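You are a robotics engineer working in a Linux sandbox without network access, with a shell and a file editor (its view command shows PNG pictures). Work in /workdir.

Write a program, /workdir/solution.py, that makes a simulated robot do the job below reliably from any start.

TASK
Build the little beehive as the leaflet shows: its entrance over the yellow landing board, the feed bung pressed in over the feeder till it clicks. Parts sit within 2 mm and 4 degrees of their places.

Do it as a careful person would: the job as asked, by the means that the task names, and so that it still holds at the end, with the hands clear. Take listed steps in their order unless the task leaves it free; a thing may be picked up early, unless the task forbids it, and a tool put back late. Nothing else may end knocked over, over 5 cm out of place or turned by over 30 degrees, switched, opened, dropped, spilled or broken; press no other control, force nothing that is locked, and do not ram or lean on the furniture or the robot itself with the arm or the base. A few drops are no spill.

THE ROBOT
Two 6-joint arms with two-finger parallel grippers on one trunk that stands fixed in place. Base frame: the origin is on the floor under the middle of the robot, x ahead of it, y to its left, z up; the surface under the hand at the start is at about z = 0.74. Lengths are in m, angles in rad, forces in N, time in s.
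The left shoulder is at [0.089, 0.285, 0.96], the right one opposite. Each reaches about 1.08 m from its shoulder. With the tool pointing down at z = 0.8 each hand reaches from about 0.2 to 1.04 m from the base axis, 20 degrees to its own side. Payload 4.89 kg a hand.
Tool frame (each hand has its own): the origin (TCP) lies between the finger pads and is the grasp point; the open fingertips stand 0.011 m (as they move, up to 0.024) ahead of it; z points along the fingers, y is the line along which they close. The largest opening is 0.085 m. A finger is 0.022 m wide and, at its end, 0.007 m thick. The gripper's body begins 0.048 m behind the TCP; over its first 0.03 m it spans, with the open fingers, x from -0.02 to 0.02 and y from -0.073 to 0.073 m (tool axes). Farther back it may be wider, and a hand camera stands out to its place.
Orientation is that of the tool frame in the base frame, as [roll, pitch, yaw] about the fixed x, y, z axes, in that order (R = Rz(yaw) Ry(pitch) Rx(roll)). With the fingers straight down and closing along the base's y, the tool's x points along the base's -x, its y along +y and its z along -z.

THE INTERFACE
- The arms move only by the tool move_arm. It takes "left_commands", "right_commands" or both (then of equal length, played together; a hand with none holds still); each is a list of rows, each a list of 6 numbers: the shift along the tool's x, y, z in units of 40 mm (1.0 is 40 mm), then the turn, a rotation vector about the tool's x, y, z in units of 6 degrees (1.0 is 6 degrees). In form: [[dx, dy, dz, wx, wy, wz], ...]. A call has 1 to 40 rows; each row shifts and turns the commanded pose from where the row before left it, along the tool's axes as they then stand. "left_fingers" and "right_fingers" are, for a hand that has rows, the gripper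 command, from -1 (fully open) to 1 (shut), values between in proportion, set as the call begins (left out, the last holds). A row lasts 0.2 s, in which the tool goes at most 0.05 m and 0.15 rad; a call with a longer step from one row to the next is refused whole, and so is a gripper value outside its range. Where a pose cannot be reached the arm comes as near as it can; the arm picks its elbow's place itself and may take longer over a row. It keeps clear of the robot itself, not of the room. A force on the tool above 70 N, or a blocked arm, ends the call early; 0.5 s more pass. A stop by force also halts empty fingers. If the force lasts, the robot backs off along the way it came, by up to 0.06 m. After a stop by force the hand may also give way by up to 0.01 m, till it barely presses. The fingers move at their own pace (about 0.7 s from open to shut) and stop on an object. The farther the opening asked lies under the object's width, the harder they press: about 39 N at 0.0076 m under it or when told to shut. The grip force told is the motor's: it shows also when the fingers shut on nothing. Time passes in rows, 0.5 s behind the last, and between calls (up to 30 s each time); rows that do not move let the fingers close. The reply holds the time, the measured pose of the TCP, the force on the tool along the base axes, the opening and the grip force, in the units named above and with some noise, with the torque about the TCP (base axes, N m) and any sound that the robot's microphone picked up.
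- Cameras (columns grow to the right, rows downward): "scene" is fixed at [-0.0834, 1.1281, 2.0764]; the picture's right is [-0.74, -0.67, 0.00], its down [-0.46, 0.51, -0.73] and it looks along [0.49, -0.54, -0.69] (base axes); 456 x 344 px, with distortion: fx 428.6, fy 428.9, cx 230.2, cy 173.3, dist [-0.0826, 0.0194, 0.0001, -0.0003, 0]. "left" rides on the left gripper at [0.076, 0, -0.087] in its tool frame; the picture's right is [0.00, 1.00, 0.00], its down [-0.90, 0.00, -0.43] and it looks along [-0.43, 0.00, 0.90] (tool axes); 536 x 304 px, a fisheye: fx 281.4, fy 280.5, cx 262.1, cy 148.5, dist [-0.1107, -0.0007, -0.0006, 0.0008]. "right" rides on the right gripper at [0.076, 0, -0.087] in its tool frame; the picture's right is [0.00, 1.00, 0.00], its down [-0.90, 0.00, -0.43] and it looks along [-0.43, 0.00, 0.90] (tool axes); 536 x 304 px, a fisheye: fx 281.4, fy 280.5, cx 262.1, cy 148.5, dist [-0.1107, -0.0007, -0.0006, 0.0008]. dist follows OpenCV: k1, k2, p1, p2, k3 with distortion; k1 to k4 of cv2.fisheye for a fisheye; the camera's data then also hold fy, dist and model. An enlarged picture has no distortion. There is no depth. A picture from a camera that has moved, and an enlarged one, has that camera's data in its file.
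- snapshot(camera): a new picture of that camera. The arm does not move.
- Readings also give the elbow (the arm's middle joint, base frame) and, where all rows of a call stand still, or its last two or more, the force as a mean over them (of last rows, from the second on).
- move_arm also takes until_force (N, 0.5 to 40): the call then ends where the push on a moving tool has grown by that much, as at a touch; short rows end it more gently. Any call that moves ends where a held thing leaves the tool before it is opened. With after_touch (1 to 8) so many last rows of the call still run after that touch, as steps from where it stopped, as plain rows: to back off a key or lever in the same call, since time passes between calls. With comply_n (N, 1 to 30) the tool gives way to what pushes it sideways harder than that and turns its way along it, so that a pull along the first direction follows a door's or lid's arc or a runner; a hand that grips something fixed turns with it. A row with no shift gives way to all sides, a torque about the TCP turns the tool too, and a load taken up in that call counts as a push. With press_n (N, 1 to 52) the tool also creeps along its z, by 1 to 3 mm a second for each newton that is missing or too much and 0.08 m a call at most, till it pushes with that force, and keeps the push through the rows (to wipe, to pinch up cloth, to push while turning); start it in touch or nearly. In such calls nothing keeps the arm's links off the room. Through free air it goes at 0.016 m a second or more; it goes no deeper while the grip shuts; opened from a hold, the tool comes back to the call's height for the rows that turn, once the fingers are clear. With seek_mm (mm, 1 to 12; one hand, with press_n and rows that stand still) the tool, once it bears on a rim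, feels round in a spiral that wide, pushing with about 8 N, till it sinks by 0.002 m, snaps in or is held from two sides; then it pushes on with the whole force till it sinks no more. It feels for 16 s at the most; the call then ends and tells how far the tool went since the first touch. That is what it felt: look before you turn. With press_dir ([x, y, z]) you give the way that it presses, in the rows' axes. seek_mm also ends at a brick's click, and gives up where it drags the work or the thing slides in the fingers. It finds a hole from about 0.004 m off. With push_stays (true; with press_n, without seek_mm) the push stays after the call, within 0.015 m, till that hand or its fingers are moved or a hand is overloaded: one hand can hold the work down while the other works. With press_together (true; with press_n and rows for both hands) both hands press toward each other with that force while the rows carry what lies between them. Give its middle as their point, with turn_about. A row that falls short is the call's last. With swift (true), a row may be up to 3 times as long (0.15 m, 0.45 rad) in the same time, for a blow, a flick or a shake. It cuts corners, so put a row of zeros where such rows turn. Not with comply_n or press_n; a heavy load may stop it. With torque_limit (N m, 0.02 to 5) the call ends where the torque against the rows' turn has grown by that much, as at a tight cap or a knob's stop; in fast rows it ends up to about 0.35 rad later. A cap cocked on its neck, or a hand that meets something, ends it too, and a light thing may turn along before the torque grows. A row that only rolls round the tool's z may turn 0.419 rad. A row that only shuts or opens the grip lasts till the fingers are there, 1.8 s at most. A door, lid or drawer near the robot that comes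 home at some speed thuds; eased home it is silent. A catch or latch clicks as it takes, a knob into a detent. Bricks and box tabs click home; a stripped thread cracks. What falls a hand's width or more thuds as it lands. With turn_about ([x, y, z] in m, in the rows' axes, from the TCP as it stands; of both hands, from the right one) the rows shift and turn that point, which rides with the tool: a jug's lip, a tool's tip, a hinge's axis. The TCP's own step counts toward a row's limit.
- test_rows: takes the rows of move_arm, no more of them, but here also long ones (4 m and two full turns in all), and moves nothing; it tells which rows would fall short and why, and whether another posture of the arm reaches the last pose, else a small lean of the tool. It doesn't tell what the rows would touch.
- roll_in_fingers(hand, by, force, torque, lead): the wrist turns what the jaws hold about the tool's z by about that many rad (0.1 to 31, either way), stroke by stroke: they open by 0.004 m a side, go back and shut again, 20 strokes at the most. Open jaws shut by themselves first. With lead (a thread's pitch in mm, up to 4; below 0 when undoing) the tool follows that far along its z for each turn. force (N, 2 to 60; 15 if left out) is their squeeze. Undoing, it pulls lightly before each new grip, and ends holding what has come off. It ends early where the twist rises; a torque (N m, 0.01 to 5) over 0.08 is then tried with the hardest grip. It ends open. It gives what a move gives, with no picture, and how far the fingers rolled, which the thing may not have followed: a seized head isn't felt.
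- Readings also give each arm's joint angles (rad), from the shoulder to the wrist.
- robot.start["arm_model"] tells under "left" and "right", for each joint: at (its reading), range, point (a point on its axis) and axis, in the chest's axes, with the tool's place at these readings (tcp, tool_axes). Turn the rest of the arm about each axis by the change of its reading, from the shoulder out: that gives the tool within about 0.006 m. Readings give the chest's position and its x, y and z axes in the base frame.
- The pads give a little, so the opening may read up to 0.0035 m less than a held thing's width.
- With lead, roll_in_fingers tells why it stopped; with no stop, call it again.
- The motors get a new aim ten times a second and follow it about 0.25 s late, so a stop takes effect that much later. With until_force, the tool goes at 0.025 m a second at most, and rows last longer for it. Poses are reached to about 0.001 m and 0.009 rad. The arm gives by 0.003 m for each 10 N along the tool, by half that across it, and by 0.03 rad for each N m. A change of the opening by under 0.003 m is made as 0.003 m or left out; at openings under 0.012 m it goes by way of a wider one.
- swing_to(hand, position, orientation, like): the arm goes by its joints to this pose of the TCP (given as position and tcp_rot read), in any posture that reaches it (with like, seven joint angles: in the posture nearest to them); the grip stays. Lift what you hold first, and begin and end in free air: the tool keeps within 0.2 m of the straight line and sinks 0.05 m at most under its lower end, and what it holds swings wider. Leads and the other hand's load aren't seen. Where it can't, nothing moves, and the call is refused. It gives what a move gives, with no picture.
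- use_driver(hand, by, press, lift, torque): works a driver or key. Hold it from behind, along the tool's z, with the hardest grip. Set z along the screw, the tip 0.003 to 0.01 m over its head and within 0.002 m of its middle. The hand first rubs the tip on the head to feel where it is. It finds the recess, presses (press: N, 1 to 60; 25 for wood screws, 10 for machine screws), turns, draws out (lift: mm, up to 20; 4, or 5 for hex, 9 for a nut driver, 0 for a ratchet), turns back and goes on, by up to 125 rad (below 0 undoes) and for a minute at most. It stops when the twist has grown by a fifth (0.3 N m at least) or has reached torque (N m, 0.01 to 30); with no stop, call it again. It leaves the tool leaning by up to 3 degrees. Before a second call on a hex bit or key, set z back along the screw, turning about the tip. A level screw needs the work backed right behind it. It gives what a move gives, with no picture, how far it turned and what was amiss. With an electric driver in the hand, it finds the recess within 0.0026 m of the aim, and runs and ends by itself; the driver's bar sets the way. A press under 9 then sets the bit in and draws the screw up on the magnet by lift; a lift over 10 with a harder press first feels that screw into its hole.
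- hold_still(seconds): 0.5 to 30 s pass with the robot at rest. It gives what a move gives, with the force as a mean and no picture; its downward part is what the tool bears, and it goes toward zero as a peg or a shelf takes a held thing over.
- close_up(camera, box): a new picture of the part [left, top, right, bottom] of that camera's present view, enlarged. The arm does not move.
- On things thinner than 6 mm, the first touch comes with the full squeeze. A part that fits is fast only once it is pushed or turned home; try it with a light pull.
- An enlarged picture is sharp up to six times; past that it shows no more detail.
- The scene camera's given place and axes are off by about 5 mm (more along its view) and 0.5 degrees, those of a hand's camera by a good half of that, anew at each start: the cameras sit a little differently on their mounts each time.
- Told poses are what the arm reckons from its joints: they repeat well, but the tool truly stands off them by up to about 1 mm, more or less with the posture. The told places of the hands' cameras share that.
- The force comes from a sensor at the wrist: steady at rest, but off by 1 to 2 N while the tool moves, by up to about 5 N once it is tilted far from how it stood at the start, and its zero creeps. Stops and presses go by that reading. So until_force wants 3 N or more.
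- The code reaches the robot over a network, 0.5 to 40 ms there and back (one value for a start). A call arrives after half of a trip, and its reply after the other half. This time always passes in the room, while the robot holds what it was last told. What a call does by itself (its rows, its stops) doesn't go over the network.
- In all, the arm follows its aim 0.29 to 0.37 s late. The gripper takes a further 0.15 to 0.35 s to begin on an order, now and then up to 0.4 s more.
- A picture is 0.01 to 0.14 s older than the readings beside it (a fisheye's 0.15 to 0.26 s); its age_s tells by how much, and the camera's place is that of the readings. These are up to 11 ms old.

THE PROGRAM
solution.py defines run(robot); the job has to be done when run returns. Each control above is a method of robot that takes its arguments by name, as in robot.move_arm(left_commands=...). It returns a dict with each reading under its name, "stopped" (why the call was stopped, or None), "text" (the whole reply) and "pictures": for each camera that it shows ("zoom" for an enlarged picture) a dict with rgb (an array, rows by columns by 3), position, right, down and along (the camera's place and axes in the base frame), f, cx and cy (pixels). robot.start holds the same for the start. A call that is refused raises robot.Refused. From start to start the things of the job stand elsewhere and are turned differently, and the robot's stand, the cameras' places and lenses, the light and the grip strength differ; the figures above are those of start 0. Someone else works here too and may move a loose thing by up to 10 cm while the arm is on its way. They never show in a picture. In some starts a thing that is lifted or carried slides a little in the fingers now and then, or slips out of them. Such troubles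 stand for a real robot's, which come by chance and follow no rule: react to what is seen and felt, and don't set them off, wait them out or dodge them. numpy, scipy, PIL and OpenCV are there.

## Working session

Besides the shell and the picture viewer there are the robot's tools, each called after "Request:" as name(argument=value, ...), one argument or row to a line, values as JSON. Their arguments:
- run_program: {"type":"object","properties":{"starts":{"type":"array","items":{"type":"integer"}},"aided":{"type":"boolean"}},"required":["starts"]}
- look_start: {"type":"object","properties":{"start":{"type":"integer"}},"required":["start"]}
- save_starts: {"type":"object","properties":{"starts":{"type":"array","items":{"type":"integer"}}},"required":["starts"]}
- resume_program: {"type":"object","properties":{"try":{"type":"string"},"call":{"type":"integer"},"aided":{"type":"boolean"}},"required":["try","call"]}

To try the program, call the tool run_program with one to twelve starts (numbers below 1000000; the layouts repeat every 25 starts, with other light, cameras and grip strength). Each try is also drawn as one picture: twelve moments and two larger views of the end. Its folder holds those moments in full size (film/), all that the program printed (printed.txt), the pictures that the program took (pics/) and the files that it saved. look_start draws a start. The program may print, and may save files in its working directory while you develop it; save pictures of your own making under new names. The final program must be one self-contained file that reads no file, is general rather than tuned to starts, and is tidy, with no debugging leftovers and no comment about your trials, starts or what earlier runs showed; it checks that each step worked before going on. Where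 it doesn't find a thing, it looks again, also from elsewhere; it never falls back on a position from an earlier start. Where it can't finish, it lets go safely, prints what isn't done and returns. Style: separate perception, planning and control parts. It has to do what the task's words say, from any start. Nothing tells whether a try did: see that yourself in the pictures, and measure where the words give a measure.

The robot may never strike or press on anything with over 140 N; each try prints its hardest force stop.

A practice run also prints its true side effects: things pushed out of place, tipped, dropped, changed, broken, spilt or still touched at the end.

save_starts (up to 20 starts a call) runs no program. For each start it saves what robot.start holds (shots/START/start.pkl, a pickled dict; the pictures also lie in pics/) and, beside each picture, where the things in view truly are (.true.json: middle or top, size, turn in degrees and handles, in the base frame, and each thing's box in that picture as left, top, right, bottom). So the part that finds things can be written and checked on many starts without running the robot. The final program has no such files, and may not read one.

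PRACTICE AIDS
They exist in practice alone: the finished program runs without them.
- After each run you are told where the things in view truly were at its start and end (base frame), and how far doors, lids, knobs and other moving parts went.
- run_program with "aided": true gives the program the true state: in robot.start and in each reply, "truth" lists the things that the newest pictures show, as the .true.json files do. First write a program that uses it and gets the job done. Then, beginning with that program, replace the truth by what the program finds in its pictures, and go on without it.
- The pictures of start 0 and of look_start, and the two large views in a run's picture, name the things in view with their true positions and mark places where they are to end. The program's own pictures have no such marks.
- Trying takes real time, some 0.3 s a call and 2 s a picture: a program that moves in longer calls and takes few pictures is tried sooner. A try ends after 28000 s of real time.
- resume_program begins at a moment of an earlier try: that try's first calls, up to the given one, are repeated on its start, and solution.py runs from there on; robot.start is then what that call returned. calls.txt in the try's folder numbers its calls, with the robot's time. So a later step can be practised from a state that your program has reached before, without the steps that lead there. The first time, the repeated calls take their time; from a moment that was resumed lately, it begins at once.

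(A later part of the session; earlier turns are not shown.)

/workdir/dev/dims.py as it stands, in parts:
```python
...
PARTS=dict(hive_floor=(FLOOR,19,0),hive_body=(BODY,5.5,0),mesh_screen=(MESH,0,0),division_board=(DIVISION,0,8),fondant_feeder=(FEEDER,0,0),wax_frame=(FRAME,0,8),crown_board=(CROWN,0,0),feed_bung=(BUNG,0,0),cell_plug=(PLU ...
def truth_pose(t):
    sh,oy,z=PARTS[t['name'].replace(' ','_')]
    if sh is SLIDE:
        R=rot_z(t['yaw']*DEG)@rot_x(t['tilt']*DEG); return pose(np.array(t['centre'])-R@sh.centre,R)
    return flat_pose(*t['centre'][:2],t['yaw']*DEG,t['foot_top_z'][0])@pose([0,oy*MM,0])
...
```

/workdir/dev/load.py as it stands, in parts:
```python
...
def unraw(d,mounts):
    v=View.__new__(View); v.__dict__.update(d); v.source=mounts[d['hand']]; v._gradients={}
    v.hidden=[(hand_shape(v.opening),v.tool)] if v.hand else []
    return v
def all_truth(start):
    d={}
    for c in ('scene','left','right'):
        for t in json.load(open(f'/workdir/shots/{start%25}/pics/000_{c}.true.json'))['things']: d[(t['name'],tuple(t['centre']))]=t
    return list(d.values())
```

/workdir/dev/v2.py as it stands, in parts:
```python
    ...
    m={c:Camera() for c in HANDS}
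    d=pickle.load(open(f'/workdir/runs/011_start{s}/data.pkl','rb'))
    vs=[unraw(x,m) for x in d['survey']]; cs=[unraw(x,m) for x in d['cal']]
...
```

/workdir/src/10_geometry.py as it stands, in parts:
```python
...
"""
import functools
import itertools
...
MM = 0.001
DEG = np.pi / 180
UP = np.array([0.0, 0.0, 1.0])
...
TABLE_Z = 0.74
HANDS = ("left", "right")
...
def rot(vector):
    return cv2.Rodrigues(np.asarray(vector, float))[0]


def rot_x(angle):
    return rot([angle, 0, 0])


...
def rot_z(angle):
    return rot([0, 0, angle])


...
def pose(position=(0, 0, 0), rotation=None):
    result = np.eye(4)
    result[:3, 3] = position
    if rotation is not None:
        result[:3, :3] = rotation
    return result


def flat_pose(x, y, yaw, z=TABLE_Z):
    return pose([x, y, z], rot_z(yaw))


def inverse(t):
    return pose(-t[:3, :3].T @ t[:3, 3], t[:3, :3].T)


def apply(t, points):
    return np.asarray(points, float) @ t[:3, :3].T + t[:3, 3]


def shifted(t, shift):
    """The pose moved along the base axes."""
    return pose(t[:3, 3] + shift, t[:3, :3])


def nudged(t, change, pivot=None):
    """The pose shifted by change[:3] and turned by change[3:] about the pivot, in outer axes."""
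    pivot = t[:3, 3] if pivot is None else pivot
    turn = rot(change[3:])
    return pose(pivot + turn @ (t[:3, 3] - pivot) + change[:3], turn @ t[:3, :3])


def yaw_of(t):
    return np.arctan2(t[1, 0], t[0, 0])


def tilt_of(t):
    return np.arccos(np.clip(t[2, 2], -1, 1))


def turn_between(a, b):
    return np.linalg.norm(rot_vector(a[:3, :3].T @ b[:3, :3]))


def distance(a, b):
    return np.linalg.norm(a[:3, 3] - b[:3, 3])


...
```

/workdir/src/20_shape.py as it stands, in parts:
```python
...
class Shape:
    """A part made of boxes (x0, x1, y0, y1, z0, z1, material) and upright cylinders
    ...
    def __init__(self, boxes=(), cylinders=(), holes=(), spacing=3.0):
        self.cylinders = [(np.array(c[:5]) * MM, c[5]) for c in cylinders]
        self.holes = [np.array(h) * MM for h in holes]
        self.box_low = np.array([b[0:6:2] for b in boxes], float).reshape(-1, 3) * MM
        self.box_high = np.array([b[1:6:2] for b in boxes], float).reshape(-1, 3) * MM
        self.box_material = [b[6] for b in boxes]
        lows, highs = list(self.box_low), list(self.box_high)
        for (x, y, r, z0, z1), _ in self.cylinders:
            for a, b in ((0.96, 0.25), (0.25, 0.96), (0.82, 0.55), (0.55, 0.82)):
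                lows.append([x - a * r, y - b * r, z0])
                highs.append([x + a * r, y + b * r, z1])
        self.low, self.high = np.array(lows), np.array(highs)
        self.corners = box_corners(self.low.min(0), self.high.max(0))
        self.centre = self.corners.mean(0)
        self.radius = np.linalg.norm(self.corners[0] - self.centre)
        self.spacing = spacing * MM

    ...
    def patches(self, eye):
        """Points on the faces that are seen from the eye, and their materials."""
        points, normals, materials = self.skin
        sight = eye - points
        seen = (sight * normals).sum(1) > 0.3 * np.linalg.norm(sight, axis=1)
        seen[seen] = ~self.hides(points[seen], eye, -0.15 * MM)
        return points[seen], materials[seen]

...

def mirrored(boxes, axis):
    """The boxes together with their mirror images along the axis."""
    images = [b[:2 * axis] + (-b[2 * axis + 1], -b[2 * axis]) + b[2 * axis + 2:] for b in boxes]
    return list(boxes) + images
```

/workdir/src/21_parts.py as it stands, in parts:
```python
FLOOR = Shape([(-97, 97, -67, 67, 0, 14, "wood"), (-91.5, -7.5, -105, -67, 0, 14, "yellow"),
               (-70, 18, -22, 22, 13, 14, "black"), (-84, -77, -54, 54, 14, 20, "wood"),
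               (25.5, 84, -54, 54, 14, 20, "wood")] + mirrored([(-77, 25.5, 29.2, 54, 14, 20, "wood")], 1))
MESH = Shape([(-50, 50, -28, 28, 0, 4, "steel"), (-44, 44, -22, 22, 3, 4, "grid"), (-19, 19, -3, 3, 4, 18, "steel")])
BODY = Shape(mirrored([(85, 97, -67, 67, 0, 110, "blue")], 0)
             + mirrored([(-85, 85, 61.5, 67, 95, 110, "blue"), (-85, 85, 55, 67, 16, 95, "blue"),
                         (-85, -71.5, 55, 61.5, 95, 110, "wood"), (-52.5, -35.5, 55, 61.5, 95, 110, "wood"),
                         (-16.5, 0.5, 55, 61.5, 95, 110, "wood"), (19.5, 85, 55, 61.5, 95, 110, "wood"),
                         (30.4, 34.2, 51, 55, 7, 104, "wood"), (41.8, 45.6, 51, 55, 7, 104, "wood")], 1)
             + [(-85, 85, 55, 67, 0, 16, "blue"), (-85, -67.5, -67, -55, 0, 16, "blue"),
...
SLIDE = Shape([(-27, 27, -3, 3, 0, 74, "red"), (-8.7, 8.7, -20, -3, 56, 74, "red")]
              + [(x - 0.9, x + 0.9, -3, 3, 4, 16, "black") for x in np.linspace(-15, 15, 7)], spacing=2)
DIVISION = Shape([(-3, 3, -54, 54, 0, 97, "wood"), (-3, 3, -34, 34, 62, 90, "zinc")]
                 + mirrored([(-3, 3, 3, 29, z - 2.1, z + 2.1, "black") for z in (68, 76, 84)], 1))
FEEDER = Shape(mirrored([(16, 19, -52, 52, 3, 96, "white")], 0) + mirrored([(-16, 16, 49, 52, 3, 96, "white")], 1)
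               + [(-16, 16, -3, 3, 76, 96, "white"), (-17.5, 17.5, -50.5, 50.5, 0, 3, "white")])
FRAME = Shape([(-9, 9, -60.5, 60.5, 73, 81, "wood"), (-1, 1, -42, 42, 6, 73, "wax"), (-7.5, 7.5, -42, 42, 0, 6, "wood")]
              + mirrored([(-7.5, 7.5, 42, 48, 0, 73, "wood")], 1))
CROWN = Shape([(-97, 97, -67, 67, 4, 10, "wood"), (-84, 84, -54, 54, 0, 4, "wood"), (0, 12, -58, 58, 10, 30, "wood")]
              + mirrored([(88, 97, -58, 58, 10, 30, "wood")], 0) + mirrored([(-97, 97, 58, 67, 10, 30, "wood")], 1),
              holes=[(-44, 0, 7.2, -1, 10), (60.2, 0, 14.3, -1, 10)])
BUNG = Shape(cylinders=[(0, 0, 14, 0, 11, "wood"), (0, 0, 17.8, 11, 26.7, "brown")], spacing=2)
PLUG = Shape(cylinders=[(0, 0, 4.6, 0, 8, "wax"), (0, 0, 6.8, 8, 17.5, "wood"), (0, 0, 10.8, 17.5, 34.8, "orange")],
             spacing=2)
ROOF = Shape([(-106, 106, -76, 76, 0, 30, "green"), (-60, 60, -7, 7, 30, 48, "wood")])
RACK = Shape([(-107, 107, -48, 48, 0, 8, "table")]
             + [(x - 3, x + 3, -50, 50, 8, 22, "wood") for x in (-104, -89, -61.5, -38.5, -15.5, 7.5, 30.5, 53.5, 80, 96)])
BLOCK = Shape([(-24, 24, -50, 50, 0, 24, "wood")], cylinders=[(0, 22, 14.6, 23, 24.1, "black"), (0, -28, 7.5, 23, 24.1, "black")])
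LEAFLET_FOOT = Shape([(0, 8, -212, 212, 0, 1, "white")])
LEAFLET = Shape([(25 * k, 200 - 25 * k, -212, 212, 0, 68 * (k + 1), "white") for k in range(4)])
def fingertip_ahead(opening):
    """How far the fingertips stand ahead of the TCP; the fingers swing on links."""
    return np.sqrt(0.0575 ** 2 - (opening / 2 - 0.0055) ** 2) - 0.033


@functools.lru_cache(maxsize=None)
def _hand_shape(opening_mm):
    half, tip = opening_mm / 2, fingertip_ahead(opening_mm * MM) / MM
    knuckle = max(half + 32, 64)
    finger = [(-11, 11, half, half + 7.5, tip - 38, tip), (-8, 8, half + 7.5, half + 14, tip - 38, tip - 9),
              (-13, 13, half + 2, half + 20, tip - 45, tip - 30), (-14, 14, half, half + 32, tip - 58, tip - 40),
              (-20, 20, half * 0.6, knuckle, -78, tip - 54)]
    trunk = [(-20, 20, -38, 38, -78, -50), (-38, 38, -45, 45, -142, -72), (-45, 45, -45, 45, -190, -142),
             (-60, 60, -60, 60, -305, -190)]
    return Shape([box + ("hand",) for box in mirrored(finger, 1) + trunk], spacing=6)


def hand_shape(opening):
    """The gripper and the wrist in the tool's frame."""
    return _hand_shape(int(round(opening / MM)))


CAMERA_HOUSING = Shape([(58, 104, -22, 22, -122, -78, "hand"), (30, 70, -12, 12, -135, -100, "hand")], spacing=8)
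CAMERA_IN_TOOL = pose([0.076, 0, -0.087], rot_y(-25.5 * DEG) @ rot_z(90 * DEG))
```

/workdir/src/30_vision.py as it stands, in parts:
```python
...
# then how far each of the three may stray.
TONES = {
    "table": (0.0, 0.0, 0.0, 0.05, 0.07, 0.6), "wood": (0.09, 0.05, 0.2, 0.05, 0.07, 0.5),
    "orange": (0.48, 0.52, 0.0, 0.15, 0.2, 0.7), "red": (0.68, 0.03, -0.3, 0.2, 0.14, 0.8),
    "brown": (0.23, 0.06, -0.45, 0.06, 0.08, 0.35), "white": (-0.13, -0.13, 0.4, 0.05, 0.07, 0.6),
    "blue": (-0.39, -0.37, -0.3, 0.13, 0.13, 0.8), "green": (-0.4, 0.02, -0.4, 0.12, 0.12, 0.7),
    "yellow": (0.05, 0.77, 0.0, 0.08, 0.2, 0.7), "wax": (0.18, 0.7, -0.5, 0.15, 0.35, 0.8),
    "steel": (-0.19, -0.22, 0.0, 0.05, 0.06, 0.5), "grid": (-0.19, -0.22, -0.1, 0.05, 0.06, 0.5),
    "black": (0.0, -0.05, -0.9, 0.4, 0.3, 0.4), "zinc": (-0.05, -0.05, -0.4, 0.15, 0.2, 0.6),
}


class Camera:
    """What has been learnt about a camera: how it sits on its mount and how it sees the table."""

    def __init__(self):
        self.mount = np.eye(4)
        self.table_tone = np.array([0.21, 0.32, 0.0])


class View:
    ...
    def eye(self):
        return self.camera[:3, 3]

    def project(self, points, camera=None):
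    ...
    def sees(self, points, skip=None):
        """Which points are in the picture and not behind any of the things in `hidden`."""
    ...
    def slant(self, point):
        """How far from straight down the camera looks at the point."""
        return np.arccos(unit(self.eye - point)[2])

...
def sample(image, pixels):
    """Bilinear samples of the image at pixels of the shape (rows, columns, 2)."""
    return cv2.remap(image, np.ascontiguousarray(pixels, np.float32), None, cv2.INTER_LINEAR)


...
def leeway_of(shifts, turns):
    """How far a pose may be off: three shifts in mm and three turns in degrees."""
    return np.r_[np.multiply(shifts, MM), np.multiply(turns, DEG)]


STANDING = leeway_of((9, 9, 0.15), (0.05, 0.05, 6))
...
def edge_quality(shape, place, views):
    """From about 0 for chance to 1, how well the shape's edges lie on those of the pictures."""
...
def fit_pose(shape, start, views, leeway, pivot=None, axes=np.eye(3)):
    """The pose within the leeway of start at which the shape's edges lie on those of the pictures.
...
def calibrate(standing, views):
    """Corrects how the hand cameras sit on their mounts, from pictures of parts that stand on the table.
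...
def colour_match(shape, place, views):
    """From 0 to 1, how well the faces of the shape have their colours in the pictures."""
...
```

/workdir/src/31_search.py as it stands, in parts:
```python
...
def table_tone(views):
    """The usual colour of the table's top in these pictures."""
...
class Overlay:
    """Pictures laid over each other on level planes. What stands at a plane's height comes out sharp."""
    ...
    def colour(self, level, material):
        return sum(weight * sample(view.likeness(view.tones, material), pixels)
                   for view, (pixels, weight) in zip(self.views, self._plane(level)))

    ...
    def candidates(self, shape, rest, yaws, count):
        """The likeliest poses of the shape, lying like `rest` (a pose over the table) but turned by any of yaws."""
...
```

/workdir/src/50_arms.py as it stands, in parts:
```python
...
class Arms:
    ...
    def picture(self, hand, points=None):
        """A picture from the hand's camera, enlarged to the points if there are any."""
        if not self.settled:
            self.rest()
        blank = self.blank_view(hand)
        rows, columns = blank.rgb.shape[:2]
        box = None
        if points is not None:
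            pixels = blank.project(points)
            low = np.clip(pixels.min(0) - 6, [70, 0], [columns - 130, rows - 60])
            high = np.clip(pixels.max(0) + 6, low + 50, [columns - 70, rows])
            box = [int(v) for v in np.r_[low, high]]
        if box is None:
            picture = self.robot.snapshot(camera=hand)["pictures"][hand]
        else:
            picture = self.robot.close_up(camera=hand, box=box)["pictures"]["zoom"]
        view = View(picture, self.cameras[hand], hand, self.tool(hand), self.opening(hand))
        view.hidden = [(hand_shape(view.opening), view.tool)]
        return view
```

```bash
cd /workdir/dev; cat > v.py <<'E'
from load import *
from dims import truth_pose,PARTS
from collections import defaultdict
st=defaultdict(list)
for s in (15,17,19,5):
    m={c:Camera() for c in HANDS}
    d=pickle.load(open(f'/workdir/runs/011_start{s}/data.pkl','rb'))
    vs=[unraw(x,m) for x in d['survey']+d['turn']]
    for h in HANDS: m[h].table_tone=table_tone([v for v in vs if v.hand==h])
    tr=all_truth(s)
    T=[(t['name'],PARTS[t['name'].replace(' ','_')][0],truth_pose(t)) for t in tr if t['name'].replace(' ','_') in PARTS]
    calibrate([[sh,p] for n,sh,p in T if n in ('hive floor','crown board','hive roof','fondant feeder','mesh screen','wax frame')],vs)
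    T+=[(t['name'],{'bung block':BLOCK,'frame rack':RACK}[t['name']],flat_pose(*t['centre'][:2],t['yaw']*DEG)) for t in tr if t['name'] in ('bung block','frame rack')]
    for v in vs:
        v.hidden+=[(sh,p) for _,sh,p in T]
        for n,sh,p in T:
            if v.slant(p[:3,3])>35*DEG: continue
            q,mat=sh.patches(apply(inverse(p),v.eye)); q=apply(p,q); k=v.sees(q,skip=sh)
            for mm in set(mat[k]):
                st[(n,mm)].extend(sample(v.tones,v.project(q[k&(mat==mm)])[None])[0]-v.source.table_tone)
for k,v in sorted(st.items()):
    print(k[0],k[1],len(v),*[np.percentile(np.array(v)[:,i],[15,50,85]).round(2) for i in range(3)])
E
python3 v.py; ls ../runs/00[789]*/
```

```text
bung block black 72 [0.09 0.15 0.19] [0.13 0.25 0.38] [-1.44 -1.09 -0.83]
bung block wood 211 [0.04 0.06 0.08] [0.06 0.1  0.14] [-0.28 -0.05  0.02]
cell plug orange 53 [0.3  0.33 0.36] [0.37 0.47 0.56] [-0.46 -0.25  0.05]
cell plug wax 2 [0.1  0.15 0.2 ] [0.13 0.21 0.3 ] [-0.55 -0.44 -0.34]
crown board wood 7450 [0.04 0.1  0.14] [-0.02  0.05  0.12] [-0.58 -0.2   0.21]
division board black 377 [0.03 0.06 0.11] [0.06 0.15 0.25] [-1.54 -1.18 -0.97]
division board wood 877 [0.05 0.16 0.22] [0.03 0.18 0.3 ] [-1.12 -0.72 -0.11]
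division board zinc 57 [0.02 0.05 0.1 ] [0.06 0.13 0.22] [-1.13 -0.84 -0.74]
entrance slide black 191 [0.53 0.6  0.66] [-0.06  0.    0.06] [-0.82 -0.63 -0.46]
entrance slide red 2046 [0.5  0.66 0.74] [-0.05  0.03  0.1 ] [-0.69 -0.47 -0.27]
feed bung brown 67 [0.14 0.21 0.24] [-0.04  0.06  0.1 ] [-0.82 -0.56 -0.37]
feed bung wood 5 [0.08 0.08 0.12] [0.15 0.22 0.37] [-0.97 -0.77 -0.6 ]
fondant feeder white 1606 [-0.15 -0.13 -0.1 ] [-0.15 -0.12 -0.07] [-0.46 -0.08  0.33]
frame rack table 988 [0.03 0.07 0.12] [-0.01  0.08  0.17] [-1.13 -0.73 -0.35]
frame rack wood 1068 [0.03 0.07 0.11] [0.02 0.08 0.17] [-0.97 -0.52 -0.09]
hive body blue 1831 [-0.42 -0.38 -0.3 ] [-0.38 -0.35 -0.28] [-0.97 -0.57 -0.12]
hive body wood 364 [-0.04  0.05  0.13] [-0.06  0.03  0.12] [-0.99 -0.52  0.06]
hive floor black 1306 [-0.09 -0.06  0.02] [-0.16 -0.13 -0.04] [-0.87 -0.72 -0.61]
hive floor wood 4092 [0.05 0.07 0.1 ] [0.03 0.06 0.08] [-0.06  0.17  0.34]
hive floor yellow 549 [0.02 0.03 0.05] [0.59 0.78 0.87] [-0.33 -0.1   0.  ]
hive roof green 7451 [-0.44 -0.41 -0.36] [-0.02  0.01  0.1 ] [-0.91 -0.57 -0.34]
hive roof wood 473 [-0.06  0.1   0.13] [0.06 0.09 0.18] [-0.67 -0.3   0.08]
mesh screen grid 1183 [-0.19 -0.18 -0.17] [-0.23 -0.21 -0.2 ] [-0.29 -0.01  0.15]
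mesh screen steel 513 [-0.21 -0.19 -0.17] [-0.29 -0.24 -0.21] [-0.06  0.54  0.79]
wax frame wax 1669 [0.14 0.18 0.22] [0.42 0.84 1.07] [-1.37 -1.1  -0.68]
wax frame wood 3003 [0.03 0.06 0.14] [0.01 0.05 0.2 ] [-0.74 -0.04  0.36]
../runs/007_start21/:
a0.png
a1.png
a2.png
a3.png
calls.txt
film
film.png
pics
printed.txt
solution.py

../runs/008_start21/:
calls.txt
film
film.png
long.png
pics
printed.txt
short.png
solution.py

../runs/009_start21/:
calls.txt
film
film.png
pics
printed.txt
solution.py
```

```bash
cd /workdir; python3 - <<'E'
import cv2,numpy as np
a=cv2.imread('runs/007_start21/a1.png'); b=cv2.imread('runs/007_start21/a2.png'); c=cv2.imread('runs/007_start21/a0.png')
f=lambda im: np.clip((im/255.)**0.55*255,0,255).astype(np.uint8)
cv2.imwrite('/tmp/a.png',np.hstack([cv2.resize(f(a[276:,230:490]),None,fx=2.5,fy=2.5),cv2.resize(f(b[276:,120:380]),None,fx=2.5,fy=2.5)]))
E
```

```text
(no output)
```

View /tmp/a.png

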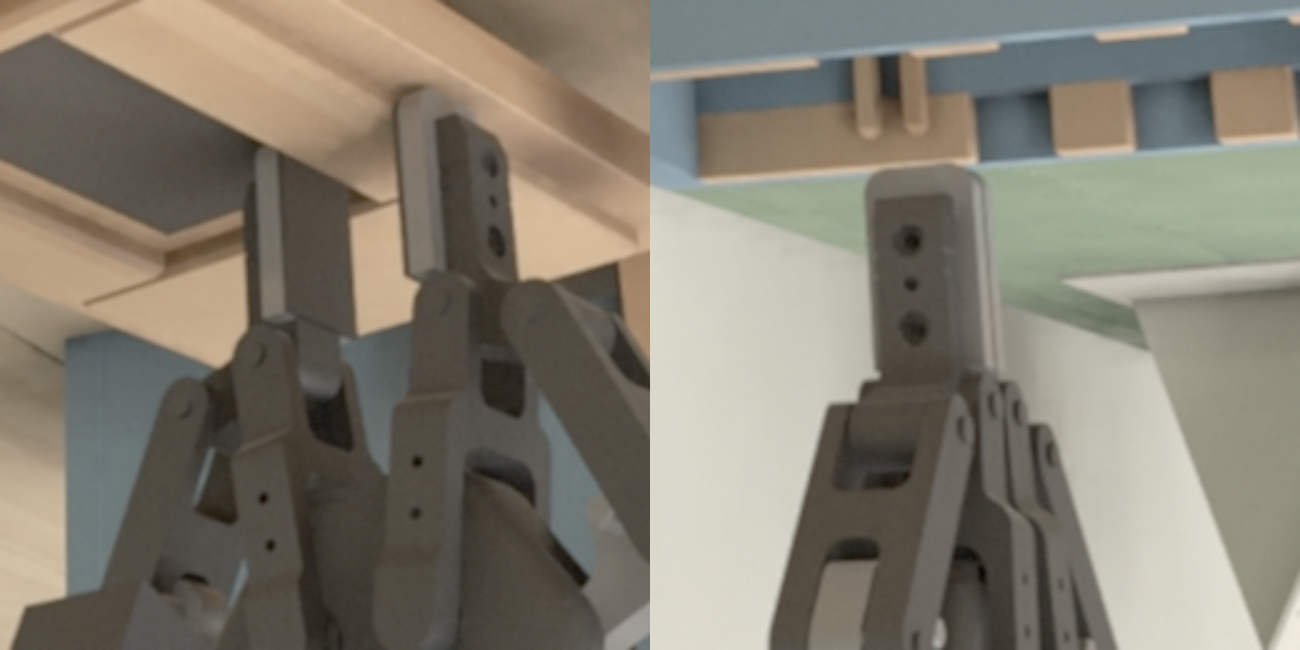

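```bash
cd /workdir; python3 - <<'E'
s=open('src/30_vision.py').read()
a=s.index('TONES = {'); b=s.index('class Camera:')
s=s[:a]+'''TONES = {
    "table": (0.0, 0.0, 0.0, 0.05, 0.07, 0.6), "wood": (0.09, 0.07, 0.0, 0.055, 0.085, 0.7),
    "orange": (0.37, 0.48, -0.15, 0.12, 0.16, 0.7), "red": (0.67, 0.03, -0.4, 0.17, 0.14, 0.8),
    "slot": (0.58, 0.0, -0.8, 0.25, 0.15, 0.5), "brown": (0.21, 0.06, -0.5, 0.06, 0.08, 0.4),
    "white": (-0.13, -0.13, 0.3, 0.045, 0.06, 0.7), "blue": (-0.38, -0.35, -0.4, 0.12, 0.12, 0.8),
    "green": (-0.4, 0.02, -0.5, 0.11, 0.12, 0.7), "yellow": (0.04, 0.77, -0.1, 0.08, 0.2, 0.7),
    "wax": (0.18, 0.75, -0.7, 0.13, 0.35, 0.9), "steel": (-0.19, -0.24, 0.3, 0.05, 0.06, 0.6),
    "grid": (-0.18, -0.21, 0.0, 0.045, 0.055, 0.5), "black": (0.02, 0.03, -1.0, 0.18, 0.25, 0.45),
    "zinc": (0.0, 0.0, -0.6, 0.15, 0.2, 0.6),
}


'''+s[b:]
open('src/30_vision.py','w').write(s)
s=open('src/21_parts.py').read()
s=s.replace('''4, 16, "black") for x in np.linspace''','''4, 16, "slot") for x in np.linspace''')
s=s.replace("(-8, 8, half + 7.5, half + 14, tip - 38, tip - 9)","(-8, 8, half + 7.5, half + 13.5, tip - 38, tip - 6)")
s=s.replace("(-13, 13, half + 2, half + 20, tip - 45, tip - 30), (-14, 14, half, half + 32, tip - 58, tip - 40)","(-13, 13, half + 1, half + 22, tip - 45, tip - 33), (-14, 14, half, half + 32, tip - 58, tip - 38)")
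s=s.replace('''RACK = Shape([(-107, 107, -48, 48, 0, 8, "table")]''','''RACK = Shape([(-107, 107, -48, 48, 0, 8, "wood")]''')
s=s.replace("def _hand_shape(opening_mm):","def _hand_shape(opening_mm, with_camera):")
s=s.replace('''    return Shape([box + ("hand",) for box in mirrored(finger, 1) + trunk], spacing=6)


def hand_shape(opening):
    """The gripper and the wrist in the tool's frame."""
    return _hand_shape(int(round(opening / MM)))


CAMERA_HOUSING = Shape([(58, 104, -22, 22, -122, -78, "hand"), (30, 70, -12, 12, -135, -100, "hand")], spacing=8)
''','''    camera = [(58, 104, -22, 22, -122, -78), (30, 70, -12, 12, -135, -100)] if with_camera else []
    return Shape([box + ("hand",) for box in mirrored(finger, 1) + trunk + camera])


def hand_shape(opening, with_camera=True):
    """The gripper and the wrist in the tool's frame."""
    return _hand_shape(int(round(opening / MM)), with_camera)


''')
open('src/21_parts.py','w').write(s)
s=open('src/20_shape.py').read()
s=s.replace('''        self.cylinders = [(np''','''        self.boxes = list(boxes)
        self.cylinders = [(np''')
s=s.replace('''def mirrored(''','''def gap(a, place_a, b, place_b, enough=0.05):
    """About how far two shapes are apart, below 0 where they overlap. Only exact up to `enough`."""
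    relative = inverse(place_a) @ place_b
    corners = apply(relative, b.corners)
    apart = np.maximum(corners.min(0) - a.high, a.low - corners.max(0)).max(1)
    near = apart < enough
    if not near.any():
        return apart.min()
    turn = relative[:3, :3]
    axes = np.vstack([np.eye(3), turn.T, np.cross(np.eye(3)[:, None], turn.T).reshape(9, 3)])
    lengths = np.linalg.norm(axes, axis=1)
    axes = (axes[lengths > 1e-3] / lengths[lengths > 1e-3, None]).T
    middle_a, middle_b = (a.low + a.high)[near] / 2 @ axes, apply(relative, (b.low + b.high) / 2) @ axes
    half_a, half_b = (a.high - a.low)[near] / 2 @ np.abs(axes), (b.high - b.low) / 2 @ np.abs(turn.T @ axes)
    return (np.abs(middle_a[:, None] - middle_b) - half_a[:, None] - half_b).max(2).min()


def height_over_table(shape, place):
    """How far the shape's lowest point is over the table."""
    upward = place[2, :3]
    return np.minimum(shape.low * upward, shape.high * upward).sum(1).min() + place[2, 3] - TABLE_Z


def mirrored(''')
open('src/20_shape.py','w').write(s)
s=open('src/50_arms.py').read()
s=s.replace("hand_shape(view.opening), view.tool","hand_shape(view.opening, False), view.tool")
open('src/50_arms.py','w').write(s)
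s=open('dev/load.py').read()
s=s.replace("hand_shape(v.opening)","hand_shape(v.opening,False)")
open('dev/load.py','w').write(s)
E
sed -i 's/^import functools/import copy\nimport dataclasses\nimport functools/' src/10_geometry.py
cat > src/22_catalogue.py <<'E'
@dataclasses.dataclass(eq=False)
class Grip:
    """A way to hold a part. Only a `balanced` grip can lift it; the others can drag it."""
    tool: np.ndarray
    width: float
    opening: float
    cost: float
    balanced: bool


def pinch(point, closing, width, play=12, tilts=(0, 15, 30, 45), down=(0, 0, -1), cost=0.0, balanced=True):
    """Grips that close along `closing` on something `width` mm wide. They come from `down`, or tilted
    from it about the closing line, and their fingertips go as deep as the point (mm)."""
    grips, down = [], np.array(down, float)
    for tilt, side in itertools.product({sign * t * DEG for t in tilts for sign in (1, -1)}, (1, -1)):
        across = side * np.array(closing, float)
        along = rot(tilt * across) @ down
        tip = (np.array(point) - down * (11 * abs(np.sin(tilt)) + 6 * np.cos(tilt)) + 6 * along) * MM
        tool = pose(tip - along * fingertip_ahead(width * MM), np.c_[np.cross(across, along), across, along])
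        grips.append(Grip(tool, width * MM, min(width + play, 85) * MM, cost + 3 * tilt ** 2 + abs(tilt), balanced))
    return grips


def pinch_round(height, width):
    closings = [(np.cos(angle), np.sin(angle), 0) for angle in np.arange(6) * np.pi / 6]
    return [grip for closing in closings for grip in pinch((0, 0, height), closing, width, tilts=(0, 15, 30))]


def lying(shape, rotation=None, lift=0.0):
    """The shape's pose over the table's top when it rests on it, turned like this, with its middle at the origin."""
    place = pose(rotation=rotation)
    middle = apply(place, shape.centre)
    return shifted(place, [-middle[0], -middle[1], lift - height_over_table(shape, shifted(place, TABLE_Z * UP))])


@dataclasses.dataclass(eq=False)
class Kind:
    """A kind of part. `turns` is in how many turns about its z it looks the same; `rests` are the ways it lies."""
    name: str
    shape: Shape
    turns: int = 1
    grips: list = ()
    rests: list = ()

    def __post_init__(self):
        self.rests = list(self.rests) or [lying(self.shape)]

    def alike(self, place):
        return [place @ pose(rotation=rot_z(2 * np.pi * k / self.turns)) for k in range(self.turns)]


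X, Y, ROUND = (1, 0, 0), (0, 1, 0), 12
RACK_BED = 8 * MM

HIVE_FLOOR = Kind("floor", FLOOR, grips=sum(
    [pinch((2, y, 14.6), Y, 24.8, tilts=(0, 10)) for y in (-41.6, 41.6)]
    + [pinch((x, y, 14.6), Y, 24.8, balanced=False) for x in (-56, 2) for y in (-41.6, 41.6)]
    + [pinch((54.7, y, 14.6), X, 58.5, balanced=False) for y in (-10, 10)]
    + [pinch((-80.5, y, 14.6), X, 7, balanced=False) for y in (-10, 10)], []))
MESH_SCREEN = Kind("mesh screen", MESH, 2, pinch((0, 0, 6), X[::-1][::-1] and Y, 6, tilts=(0, 15, 30)))
HIVE_BODY = Kind("body", BODY, grips=sum(
    [pinch((0, y, 80), Y, 12, play=20) for y in (-61, 61)]
    + [pinch((x, 0, 80), X, 12, play=20, cost=0.6) for x in (-91, 91)]
    + [pinch((x, y, 85), Y, 12, play=20, balanced=False) for x in (-62, 62) for y in (-61, 61)]
    + [pinch((x, y, 85), X, 12, play=20, balanced=False) for x in (-91, 91) for y in (-30, 30)], []))
ENTRANCE_SLIDE = Kind("entrance slide", SLIDE, grips=sum(
    [pinch((0, y, z), X, 54, play, (0, 15, 30), (0, -1, 0), abs(z - 32) / 20 + (y + 7) / 8 + 2 / play)
     for y in (-7, -3.5) for z in (14, 24, 32, 42) for play in (7, 14)]
    + [pinch((0, y, 58), X, 17.4, tilts=(0, 10, 20), cost=(-16 - y) / 10) for y in (-16, -19)]
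    + [pinch((0, -5, 65), X, 17.4, down=Y, tilts=(0, 25, 50), cost=1)], []),
    rests=[lying(SLIDE, rot_x(tilt * DEG)) for tilt in (73, 50, 95, -90)] + [lying(SLIDE, lift=RACK_BED)])
DIVISION_BOARD = Kind("division board", DIVISION, 2, pinch((0, 0, 80), X, 6, tilts=(0, 15, 30)),
                      [lying(DIVISION, lift=RACK_BED)])
FONDANT_FEEDER = Kind("feeder", FEEDER, 2, pinch((0, 0, 78), Y, 6, 16, tilts=(0, 10)))
WAX_FRAME = Kind("wax frame", FRAME, 2, pinch((0, 0, 73), X, 18, 10, tilts=(0, 15, 30)), [lying(FRAME, lift=RACK_BED)])
CROWN_BOARD = Kind("crown board", CROWN, grips=pinch((6, 0, 12.5), X, 12, 16, tilts=(0, 15, 30)))
FEED_BUNG = Kind("feed bung", BUNG, ROUND, pinch_round(14, 35.6))
CELL_PLUG = Kind("cell plug", PLUG, ROUND, pinch_round(21, 21.6))
HIVE_ROOF = Kind("roof", ROOF, 2, pinch((0, 0, 32), Y, 14, 16)
                 + sum([pinch((x, 0, 32), Y, 14, 16, balanced=False) for x in (-45, 45)], []))
FRAME_RACK, BUNG_BLOCK, LEAFLET_STAND = Kind("rack", RACK), Kind("bung block", BLOCK), Kind("leaflet", LEAFLET)

RACK_SLOTS = [(DIVISION_BOARD, 88), (WAX_FRAME, 42), (WAX_FRAME, -4), (WAX_FRAME, -50)]
FULL_RACK = Shape(RACK.boxes + [(b[0] + x, b[1] + x, b[2], b[3], b[4] + 8, b[5] + 8, b[6])
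                                for kind, x in RACK_SLOTS for b in kind.shape.boxes])


@dataclasses.dataclass
class Step:
    """A step of the leaflet: the part goes to `seat` (mm) in the frame of the part `host`, coming down
    the last `depth` mm within it. It may be let go up to `drop` mm above its seat."""
    kind: Kind
    host: Kind
    seat: tuple
    depth: float
    drop: float = 0.0


STEPS = [
    Step(MESH_SCREEN, HIVE_FLOOR, (-25.8, 0, 14), 6),
    Step(HIVE_BODY, HIVE_FLOOR, (0, 0, 14), 6),
    Step(ENTRANCE_SLIDE, HIVE_BODY, (-49.5, -70.5, 0), 51),
    Step(DIVISION_BOARD, HIVE_BODY, (38, 0, 6), 104),
    Step(FONDANT_FEEDER, HIVE_BODY, (65.4, 0, 6), 104),
    Step(WAX_FRAME, HIVE_BODY, (10, 0, 22), 88, 11),
    Step(WAX_FRAME, HIVE_BODY, (-26, 0, 22), 88, 11),
    Step(WAX_FRAME, HIVE_BODY, (-62, 0, 22), 88, 11),
    Step(CROWN_BOARD, HIVE_BODY, (0, 0, 106), 4),
    Step(FEED_BUNG, CROWN_BOARD, (60.2, 0, -1), 11),
    Step(CELL_PLUG, CROWN_BOARD, (-44, 0, -7.5), 17.5),
    Step(HIVE_ROOF, CROWN_BOARD, (0, 0, 8), 22),
]


E
sed -i 's/X\[::-1\]\[::-1\] and Y/Y/' src/22_catalogue.py
cat > src/32_scene.py <<'E'
# ======================================================================================
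# Perception: where everything is
# ======================================================================================

WORK_AREA = np.array([0.54, -0.68]), np.array([1.2, 0.68])
GOOD_MATCH = 0.22


class Thing:
    """A part or an obstacle. It is `loose` while it may still be put somewhere else."""

    def __init__(self, kind, place):
        self.kind, self.shape, self.pose = kind, copy.copy(kind.shape), place
        self.loose = bool(kind.grips)


def match(shape, place, views):
    """How well the pictures show the shape at this pose; GOOD_MATCH or more where they do."""
    return edge_quality(shape, place, views) * np.sqrt(colour_match(shape, place, views))


def fit_resting(kind, shape, start, views):
    """Fits a part that rests on the table or on something. One that doesn't stand upright may also lean."""
    if tilt_of(start) > 20 * DEG:
        axes = rot_z(yaw_of(start))
        return fit_pose(shape, start, views, leeway_of((7, 7, 5), (12, 5, 8)), axes=axes)
    leeway = STANDING * [1, 1, 1, 1, 1, 0.01 if kind.turns == ROUND else 1]
    return fit_pose(shape, start, views, leeway, pivot=start[:3, 3])


def clearest(views, shape, place, count=3):
    """The views that show most of the shape, and from the most nearly above."""
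    corners = apply(place, shape.corners)
    ranked = sorted(views, key=lambda view: view.slant(corners.mean(0)) - view.sees(corners, skip=shape).mean())
    return [view for view in ranked[:count] if view.sees(corners, skip=shape).any()]


class Scene:
    """The things on the table as last seen."""

    def __init__(self):
        self.things = []
        self.table = None

    def of(self, kind):
        return [thing for thing in self.things if thing.kind is kind]

    def veil(self, views):
        """Tells the views what may hide something in them."""
        for view in views:
            view.hidden = view.hidden[:1] + [(thing.shape, thing.pose) for thing in self.things]
        return views

    def is_free(self, shape, place):
        return all(gap(shape, place, other.shape, other.pose, 0) > -4 * MM for other in self.things if other.shape is not shape)

    def search(self, kind, shape, overlay, rests, count=4):
        """The pose at which the overlay's views show the shape best, and how well."""
        yaws = np.arange(0, 360 / kind.turns, 5) * DEG
        found = [(0.0, None)]
        for rest in rests:
            upright = tilt_of(rest) < 20 * DEG
            turned = yaws[:1] if upright and kind.turns == ROUND else yaws if upright else np.arange(72) * 5 * DEG
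            for _, guess in overlay.candidates(shape, rest, turned, count):
                views = clearest(overlay.views, shape, guess)
                for start in [guess] + ([half_turned(shape, guess)] if kind.turns == 1 else []):
                    if views and self.is_free(shape, start):
                        place = fit_resting(kind, shape, start, views)
                        found.append((match(shape, place, views), place))
        return max(found, key=lambda entry: entry[0])

    def take_stock(self, views):
        """Finds the things in pictures of the whole table and calibrates the cameras on them.
        Returns the kinds that were not found."""
        for hand in HANDS:
            own = [view for view in views if view.hand == hand]
            own[0].source.table_tone = table_tone(own)
        self.things = []
        overlay = Overlay(self.veil(views), *WORK_AREA)
        standing = [[kind.shape, guess] for kind in (HIVE_FLOOR, CROWN_BOARD, HIVE_ROOF, MESH_SCREEN, FONDANT_FEEDER, HIVE_BODY)
                    for _, guess in overlay.candidates(kind.shape, kind.rests[0], np.arange(0, 360 / kind.turns, 5) * DEG, 1)]
        standing += [[FULL_RACK, guess] for _, guess in overlay.candidates(FULL_RACK, np.eye(4), np.arange(120) * 3 * DEG, 1)]
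        calibrate(standing, views)

        overlay, missing = Overlay(views, *WORK_AREA), []
        _, rack = self.search(FRAME_RACK, FULL_RACK, overlay, FRAME_RACK.rests, 2)
        self.things.append(Thing(FRAME_RACK, rack))
        self.things += [Thing(kind, rack @ pose([x * MM, 0, RACK_BED])) for kind, x in RACK_SLOTS]
        for kind in (HIVE_BODY, HIVE_ROOF, HIVE_FLOOR, CROWN_BOARD, FONDANT_FEEDER, MESH_SCREEN, FEED_BUNG, CELL_PLUG,
                     ENTRANCE_SLIDE, BUNG_BLOCK):
            self.veil(views)
            quality, place = self.search(kind, kind.shape, overlay, kind.rests, 4 if kind is BUNG_BLOCK else 2)
            print(kind.name, round(quality, 2), end='; ') #DEBUG
            if quality > 0.6 * GOOD_MATCH:
                self.things.append(Thing(kind, place))
            elif kind.grips:
                missing.append(kind)
        feet = overlay.candidates(LEAFLET_FOOT, np.eye(4), np.arange(-20, 21, 2) * DEG, 8)
        self.things += [Thing(LEAFLET_STAND, foot) for _, foot in feet if foot[0, 3] > 0.85 and self.is_free(LEAFLET, foot)][:1]
        self.table = self._table_outline(overlay)
        return missing

    def _table_outline(self, overlay):
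        """The convex outline of the things and of the bare top around them."""
        bare = cv2.GaussianBlur(overlay.colour(0, "table"), (0, 0), 1.5) > 0.45
        bare = cv2.morphologyEx(bare.astype(np.uint8), cv2.MORPH_OPEN, np.ones((7, 7)))
        corners = np.vstack([apply(thing.pose, thing.shape.corners)[:, :2] for thing in self.things])
        among = np.zeros_like(bare)
        cv2.fillConvexPoly(among, cv2.convexHull(((corners - overlay.origin) / overlay.CELL)[:, ::-1].astype(np.int32)), 1)
        _, labels = cv2.connectedComponents(bare)
        top = np.isin(labels, labels[(among & bare) > 0])
        return cv2.convexHull(np.vstack([corners, overlay.grid[top]]).astype(np.float32))

    def on_table(self, shape, place, margin=0.0):
        return all(cv2.pointPolygonTest(self.table, (float(x), float(y)), True) > margin
                   for x, y, _ in apply(place, shape.corners))


def half_turned(shape, place):
    """The pose turned half way round about the upright through the shape's middle, or its origin if it stands."""
    pivot = place[:3, 3] if tilt_of(place) < 20 * DEG else apply(place, shape.centre)
    return nudged(place, np.array([0, 0, 0, 0, 0, np.pi]), pivot)


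E
cd dev; cat > st.py <<'E'
from load import *
from dims import truth_pose,PARTS
import time
NAMES={'floor':'hive floor','body':'hive body','feeder':'fondant feeder','roof':'hive roof','rack':'frame rack'}
def errors(scene,s):
    tr=all_truth(s); out=[]
    for th in scene.things:
        n=NAMES.get(th.kind.name,th.kind.name)
        Ts=[truth_pose(t) if th.kind.grips else flat_pose(*t['centre'][:2],t['yaw']*DEG) for t in tr if t['name']==n]
        if not Ts: out.append(f"{n[:5]}@{th.pose[:2,3].round(2)}"); continue
        e=min(Ts,key=lambda q:distance(q,th.pose)); a=min(turn_between(q,th.pose) for q in th.kind.alike(e))
        out.append(f"{th.kind.name[:5]} {distance(e,th.pose)/MM:.1f}/{0 if th.kind.turns==12 else a/DEG:.1f}")
    return out
if __name__=='__main__':
  for s in map(int,sys.argv[1:]):
    m={c:Camera() for c in HANDS}
    d=pickle.load(open(f'/workdir/runs/011_start{s}/data.pkl','rb'))
    vs=[unraw(x,m) for x in d['survey']+d['turn']]
    t0=time.time(); sc=Scene(); miss=sc.take_stock(vs)
    print('\n',s,round(time.time()-t0),miss and [k.name for k in miss],*errors(sc,s),sep=', '); print('   table',sc.table[:,0].min(0).round(2),sc.table[:,0].max(0).round(2))
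E
python3 st.py 15 19 & python3 st.py 5 17 > /tmp/o2; wait; cat /tmp/o2
```

```text
body 0.35; roof 0.37; floor 0.46; crown board 0.42; feeder 0.27; mesh screen 0.52; feed bung 0.23; cell plug 0.29; entrance slide 0.38; bung block 0.35; 
, 15, 62, [], rack 0.7/0.2, divis 0.4/0.2, wax f 0.7/0.2, wax f 0.9/0.2, wax f 0.9/0.2, body 0.1/0.1, roof 0.8/0.0, floor 1.0/0.4, crown 1.0/0.0, feede 1.0/0.2, mesh  0.8/0.4, feed  0.7/0.0, cell  0.9/0.0, entra 2.8/1.5, bung  0.9/0.3
   table [ 0.64 -0.67] [1.29 0.56]
body 0.38; roof 0.48; floor 0.42; crown board 0.4; feeder 0.3; mesh screen 0.44; feed bung 0.4; cell plug 0.41; entrance slide 0.41; bung block 0.49; 
, 19, 63, [], rack 1.0/0.2, divis 1.1/0.2, wax f 1.0/0.2, wax f 1.0/0.2, wax f 0.9/0.2, body 1.2/0.5, roof 2.9/0.2, floor 2.1/0.0, crown 2.2/0.4, feede 2.0/0.5, mesh  0.5/0.1, feed  1.8/0.0, cell  2.1/0.0, entra 1.7/3.3, bung  2.0/0.1, leafl@[ 1.1  -0.31]
   table [ 0.65 -0.68] [1.31 0.56]
body 0.44; roof 0.54; floor 0.37; crown board 0.41; feeder 0.29; mesh screen 0.44; feed bung 0.31; cell plug 0.38; entrance slide 0.36; bung block 0.46; 
, 5, 69, [], rack 0.6/0.2, divis 0.9/0.2, wax f 0.9/0.2, wax f 0.4/0.2, wax f 0.8/0.2, body 1.0/0.5, roof 2.4/0.4, floor 1.9/0.3, crown 2.1/0.1, feede 1.5/0.5, mesh  1.6/0.1, feed  2.2/0.0, cell  3.0/0.0, entra 2.7/3.3, bung @[ 0.7  -0.48], leafl@[ 1.05 -0.35]
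   table [ 0.59 -0.68] [1.26 0.56]
body 0.33; roof 0.5; floor 0.42; crown board 0.43; feeder 0.35; mesh screen 0.48; feed bung 0.4; cell plug 0.26; entrance slide 0.51; bung block 0.49; 
, 17, 67, [], rack 0.3/0.2, divis 0.3/0.2, wax f 0.7/0.2, wax f 0.6/0.2, wax f 1.1/0.2, body 2.1/0.3, roof 1.4/0.1, floor 0.7/0.3, crown 1.4/0.0, feede 0.6/0.1, mesh  1.1/0.3, feed  1.7/0.0, cell  1.2/0.0, entra 2.4/2.9, bung  1.6/0.4, leafl@[ 1.   -0.37]
   table [ 0.58 -0.68] [1.24 0.56]
```

```bash
cd /workdir; python3 - <<'E'
s=open('src/32_scene.py').read()
s=s.replace('''        feet = overlay.candidates(LEAFLET_FOOT, np.eye(4), np.arange(-20, 21, 2) * DEG, 8)
        self.things += [Thing(LEAFLET_STAND, foot) for _, foot in feet if foot[0, 3] > 0.85 and self.is_free(LEAFLET, foot)][:1]
''','''        behind = Overlay(views, np.array([0.9, -0.5]), np.array([1.18, 0.5]), 0.23)
        feet = behind.candidates(LEAFLET_FOOT, np.eye(4), np.arange(-20, 21, 2) * DEG, 6)
        self.things += [Thing(LEAFLET_STAND, foot) for _, foot in feet if self.is_free(LEAFLET, foot)][:1]
''')
s=s.replace('''        for rest in rests:
''','''        for rest in rests:
            if max(quality for quality, _ in found) > 1.5 * GOOD_MATCH:
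                break
''')
open('src/32_scene.py','w').write(s)
E
cd dev; python3 -m cProfile -s tottime st.py 15 | head -30 | cut -c1-250
```

```text
body 0.35; roof 0.37; floor 0.46; crown board 0.42; feeder 0.27; mesh screen 0.52; feed bung 0.23; cell plug 0.29; entrance slide 0.38; bung block 0.35; 
, 15, 51, [], rack 0.7/0.2, divis 0.4/0.2, wax f 0.7/0.2, wax f 0.9/0.2, wax f 0.9/0.2, body 0.1/0.1, roof 0.8/0.0, floor 1.0/0.4, crown 1.0/0.0, feede 1.0/0.2, mesh  0.8/0.4, feed  0.7/0.0, cell  0.9/0.0, entra 2.8/1.5, bung  0.9/0.3, leafl@[ 1.05 -
   table [ 0.64 -0.67] [1.29 0.56]
         2310531 function calls (2295852 primitive calls) in 51.781 seconds

   Ordered by: internal time

   ncalls  tottime  percall  cumtime  percall filename:lineno(function)
    77519    9.188    0.000    9.188    0.000 {method 'reduce' of 'numpy.ufunc' objects}
    18401    6.905    0.000   16.217    0.001 solution:490(project)
     2158    4.870    0.002    5.020    0.002 solution:837(_gather)
      851    3.505    0.004    5.585    0.007 solution:547(likeness)
     5315    3.487    0.001    3.487    0.001 {remap}
    23160    3.143    0.000    5.915    0.000 _linalg.py:2623(norm)
     6917    2.629    0.000    6.547    0.001 solution:113(rays_hit_boxes)
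    52194    2.252    0.000    2.279    0.000 solution:72(apply)
    92005    2.120    0.000    2.120    0.000 solution:496(<genexpr>)
       58    1.617    0.028   18.287    0.315 solution:793(_plane)
       38    1.412    0.037   17.197    0.453 solution:806(_edges)
     1368    0.760    0.001    0.760    0.001 {split}
    19151    0.759    0.000   12.082    0.001 {built-in method builtins.sum}
    14390    0.629    0.000    0.629    0.000 {method 'astype' of 'numpy.ndarray' objects}
      912    0.625    0.001    0.685    0.001 _function_base_impl.py:994(gradient)
      316    0.624    0.002    1.019    0.003 solution:625(look_up)
     2200    0.606    0.000    1.266    0.001 solution:584(<genexpr>)
       20    0.483    0.024   34.889    1.744 solution:844(candidates)
      318    0.331    0.001    1.538    0.005 solution:653(<genexpr>)
    23338    0.290    0.000    0.290    0.000 {Rodrigues}
      550    0.263    0.000    8.768    0.016 solution:562(__init__)
      665    0.250    0.000    0.250    0.000 solution:818(edge)
```

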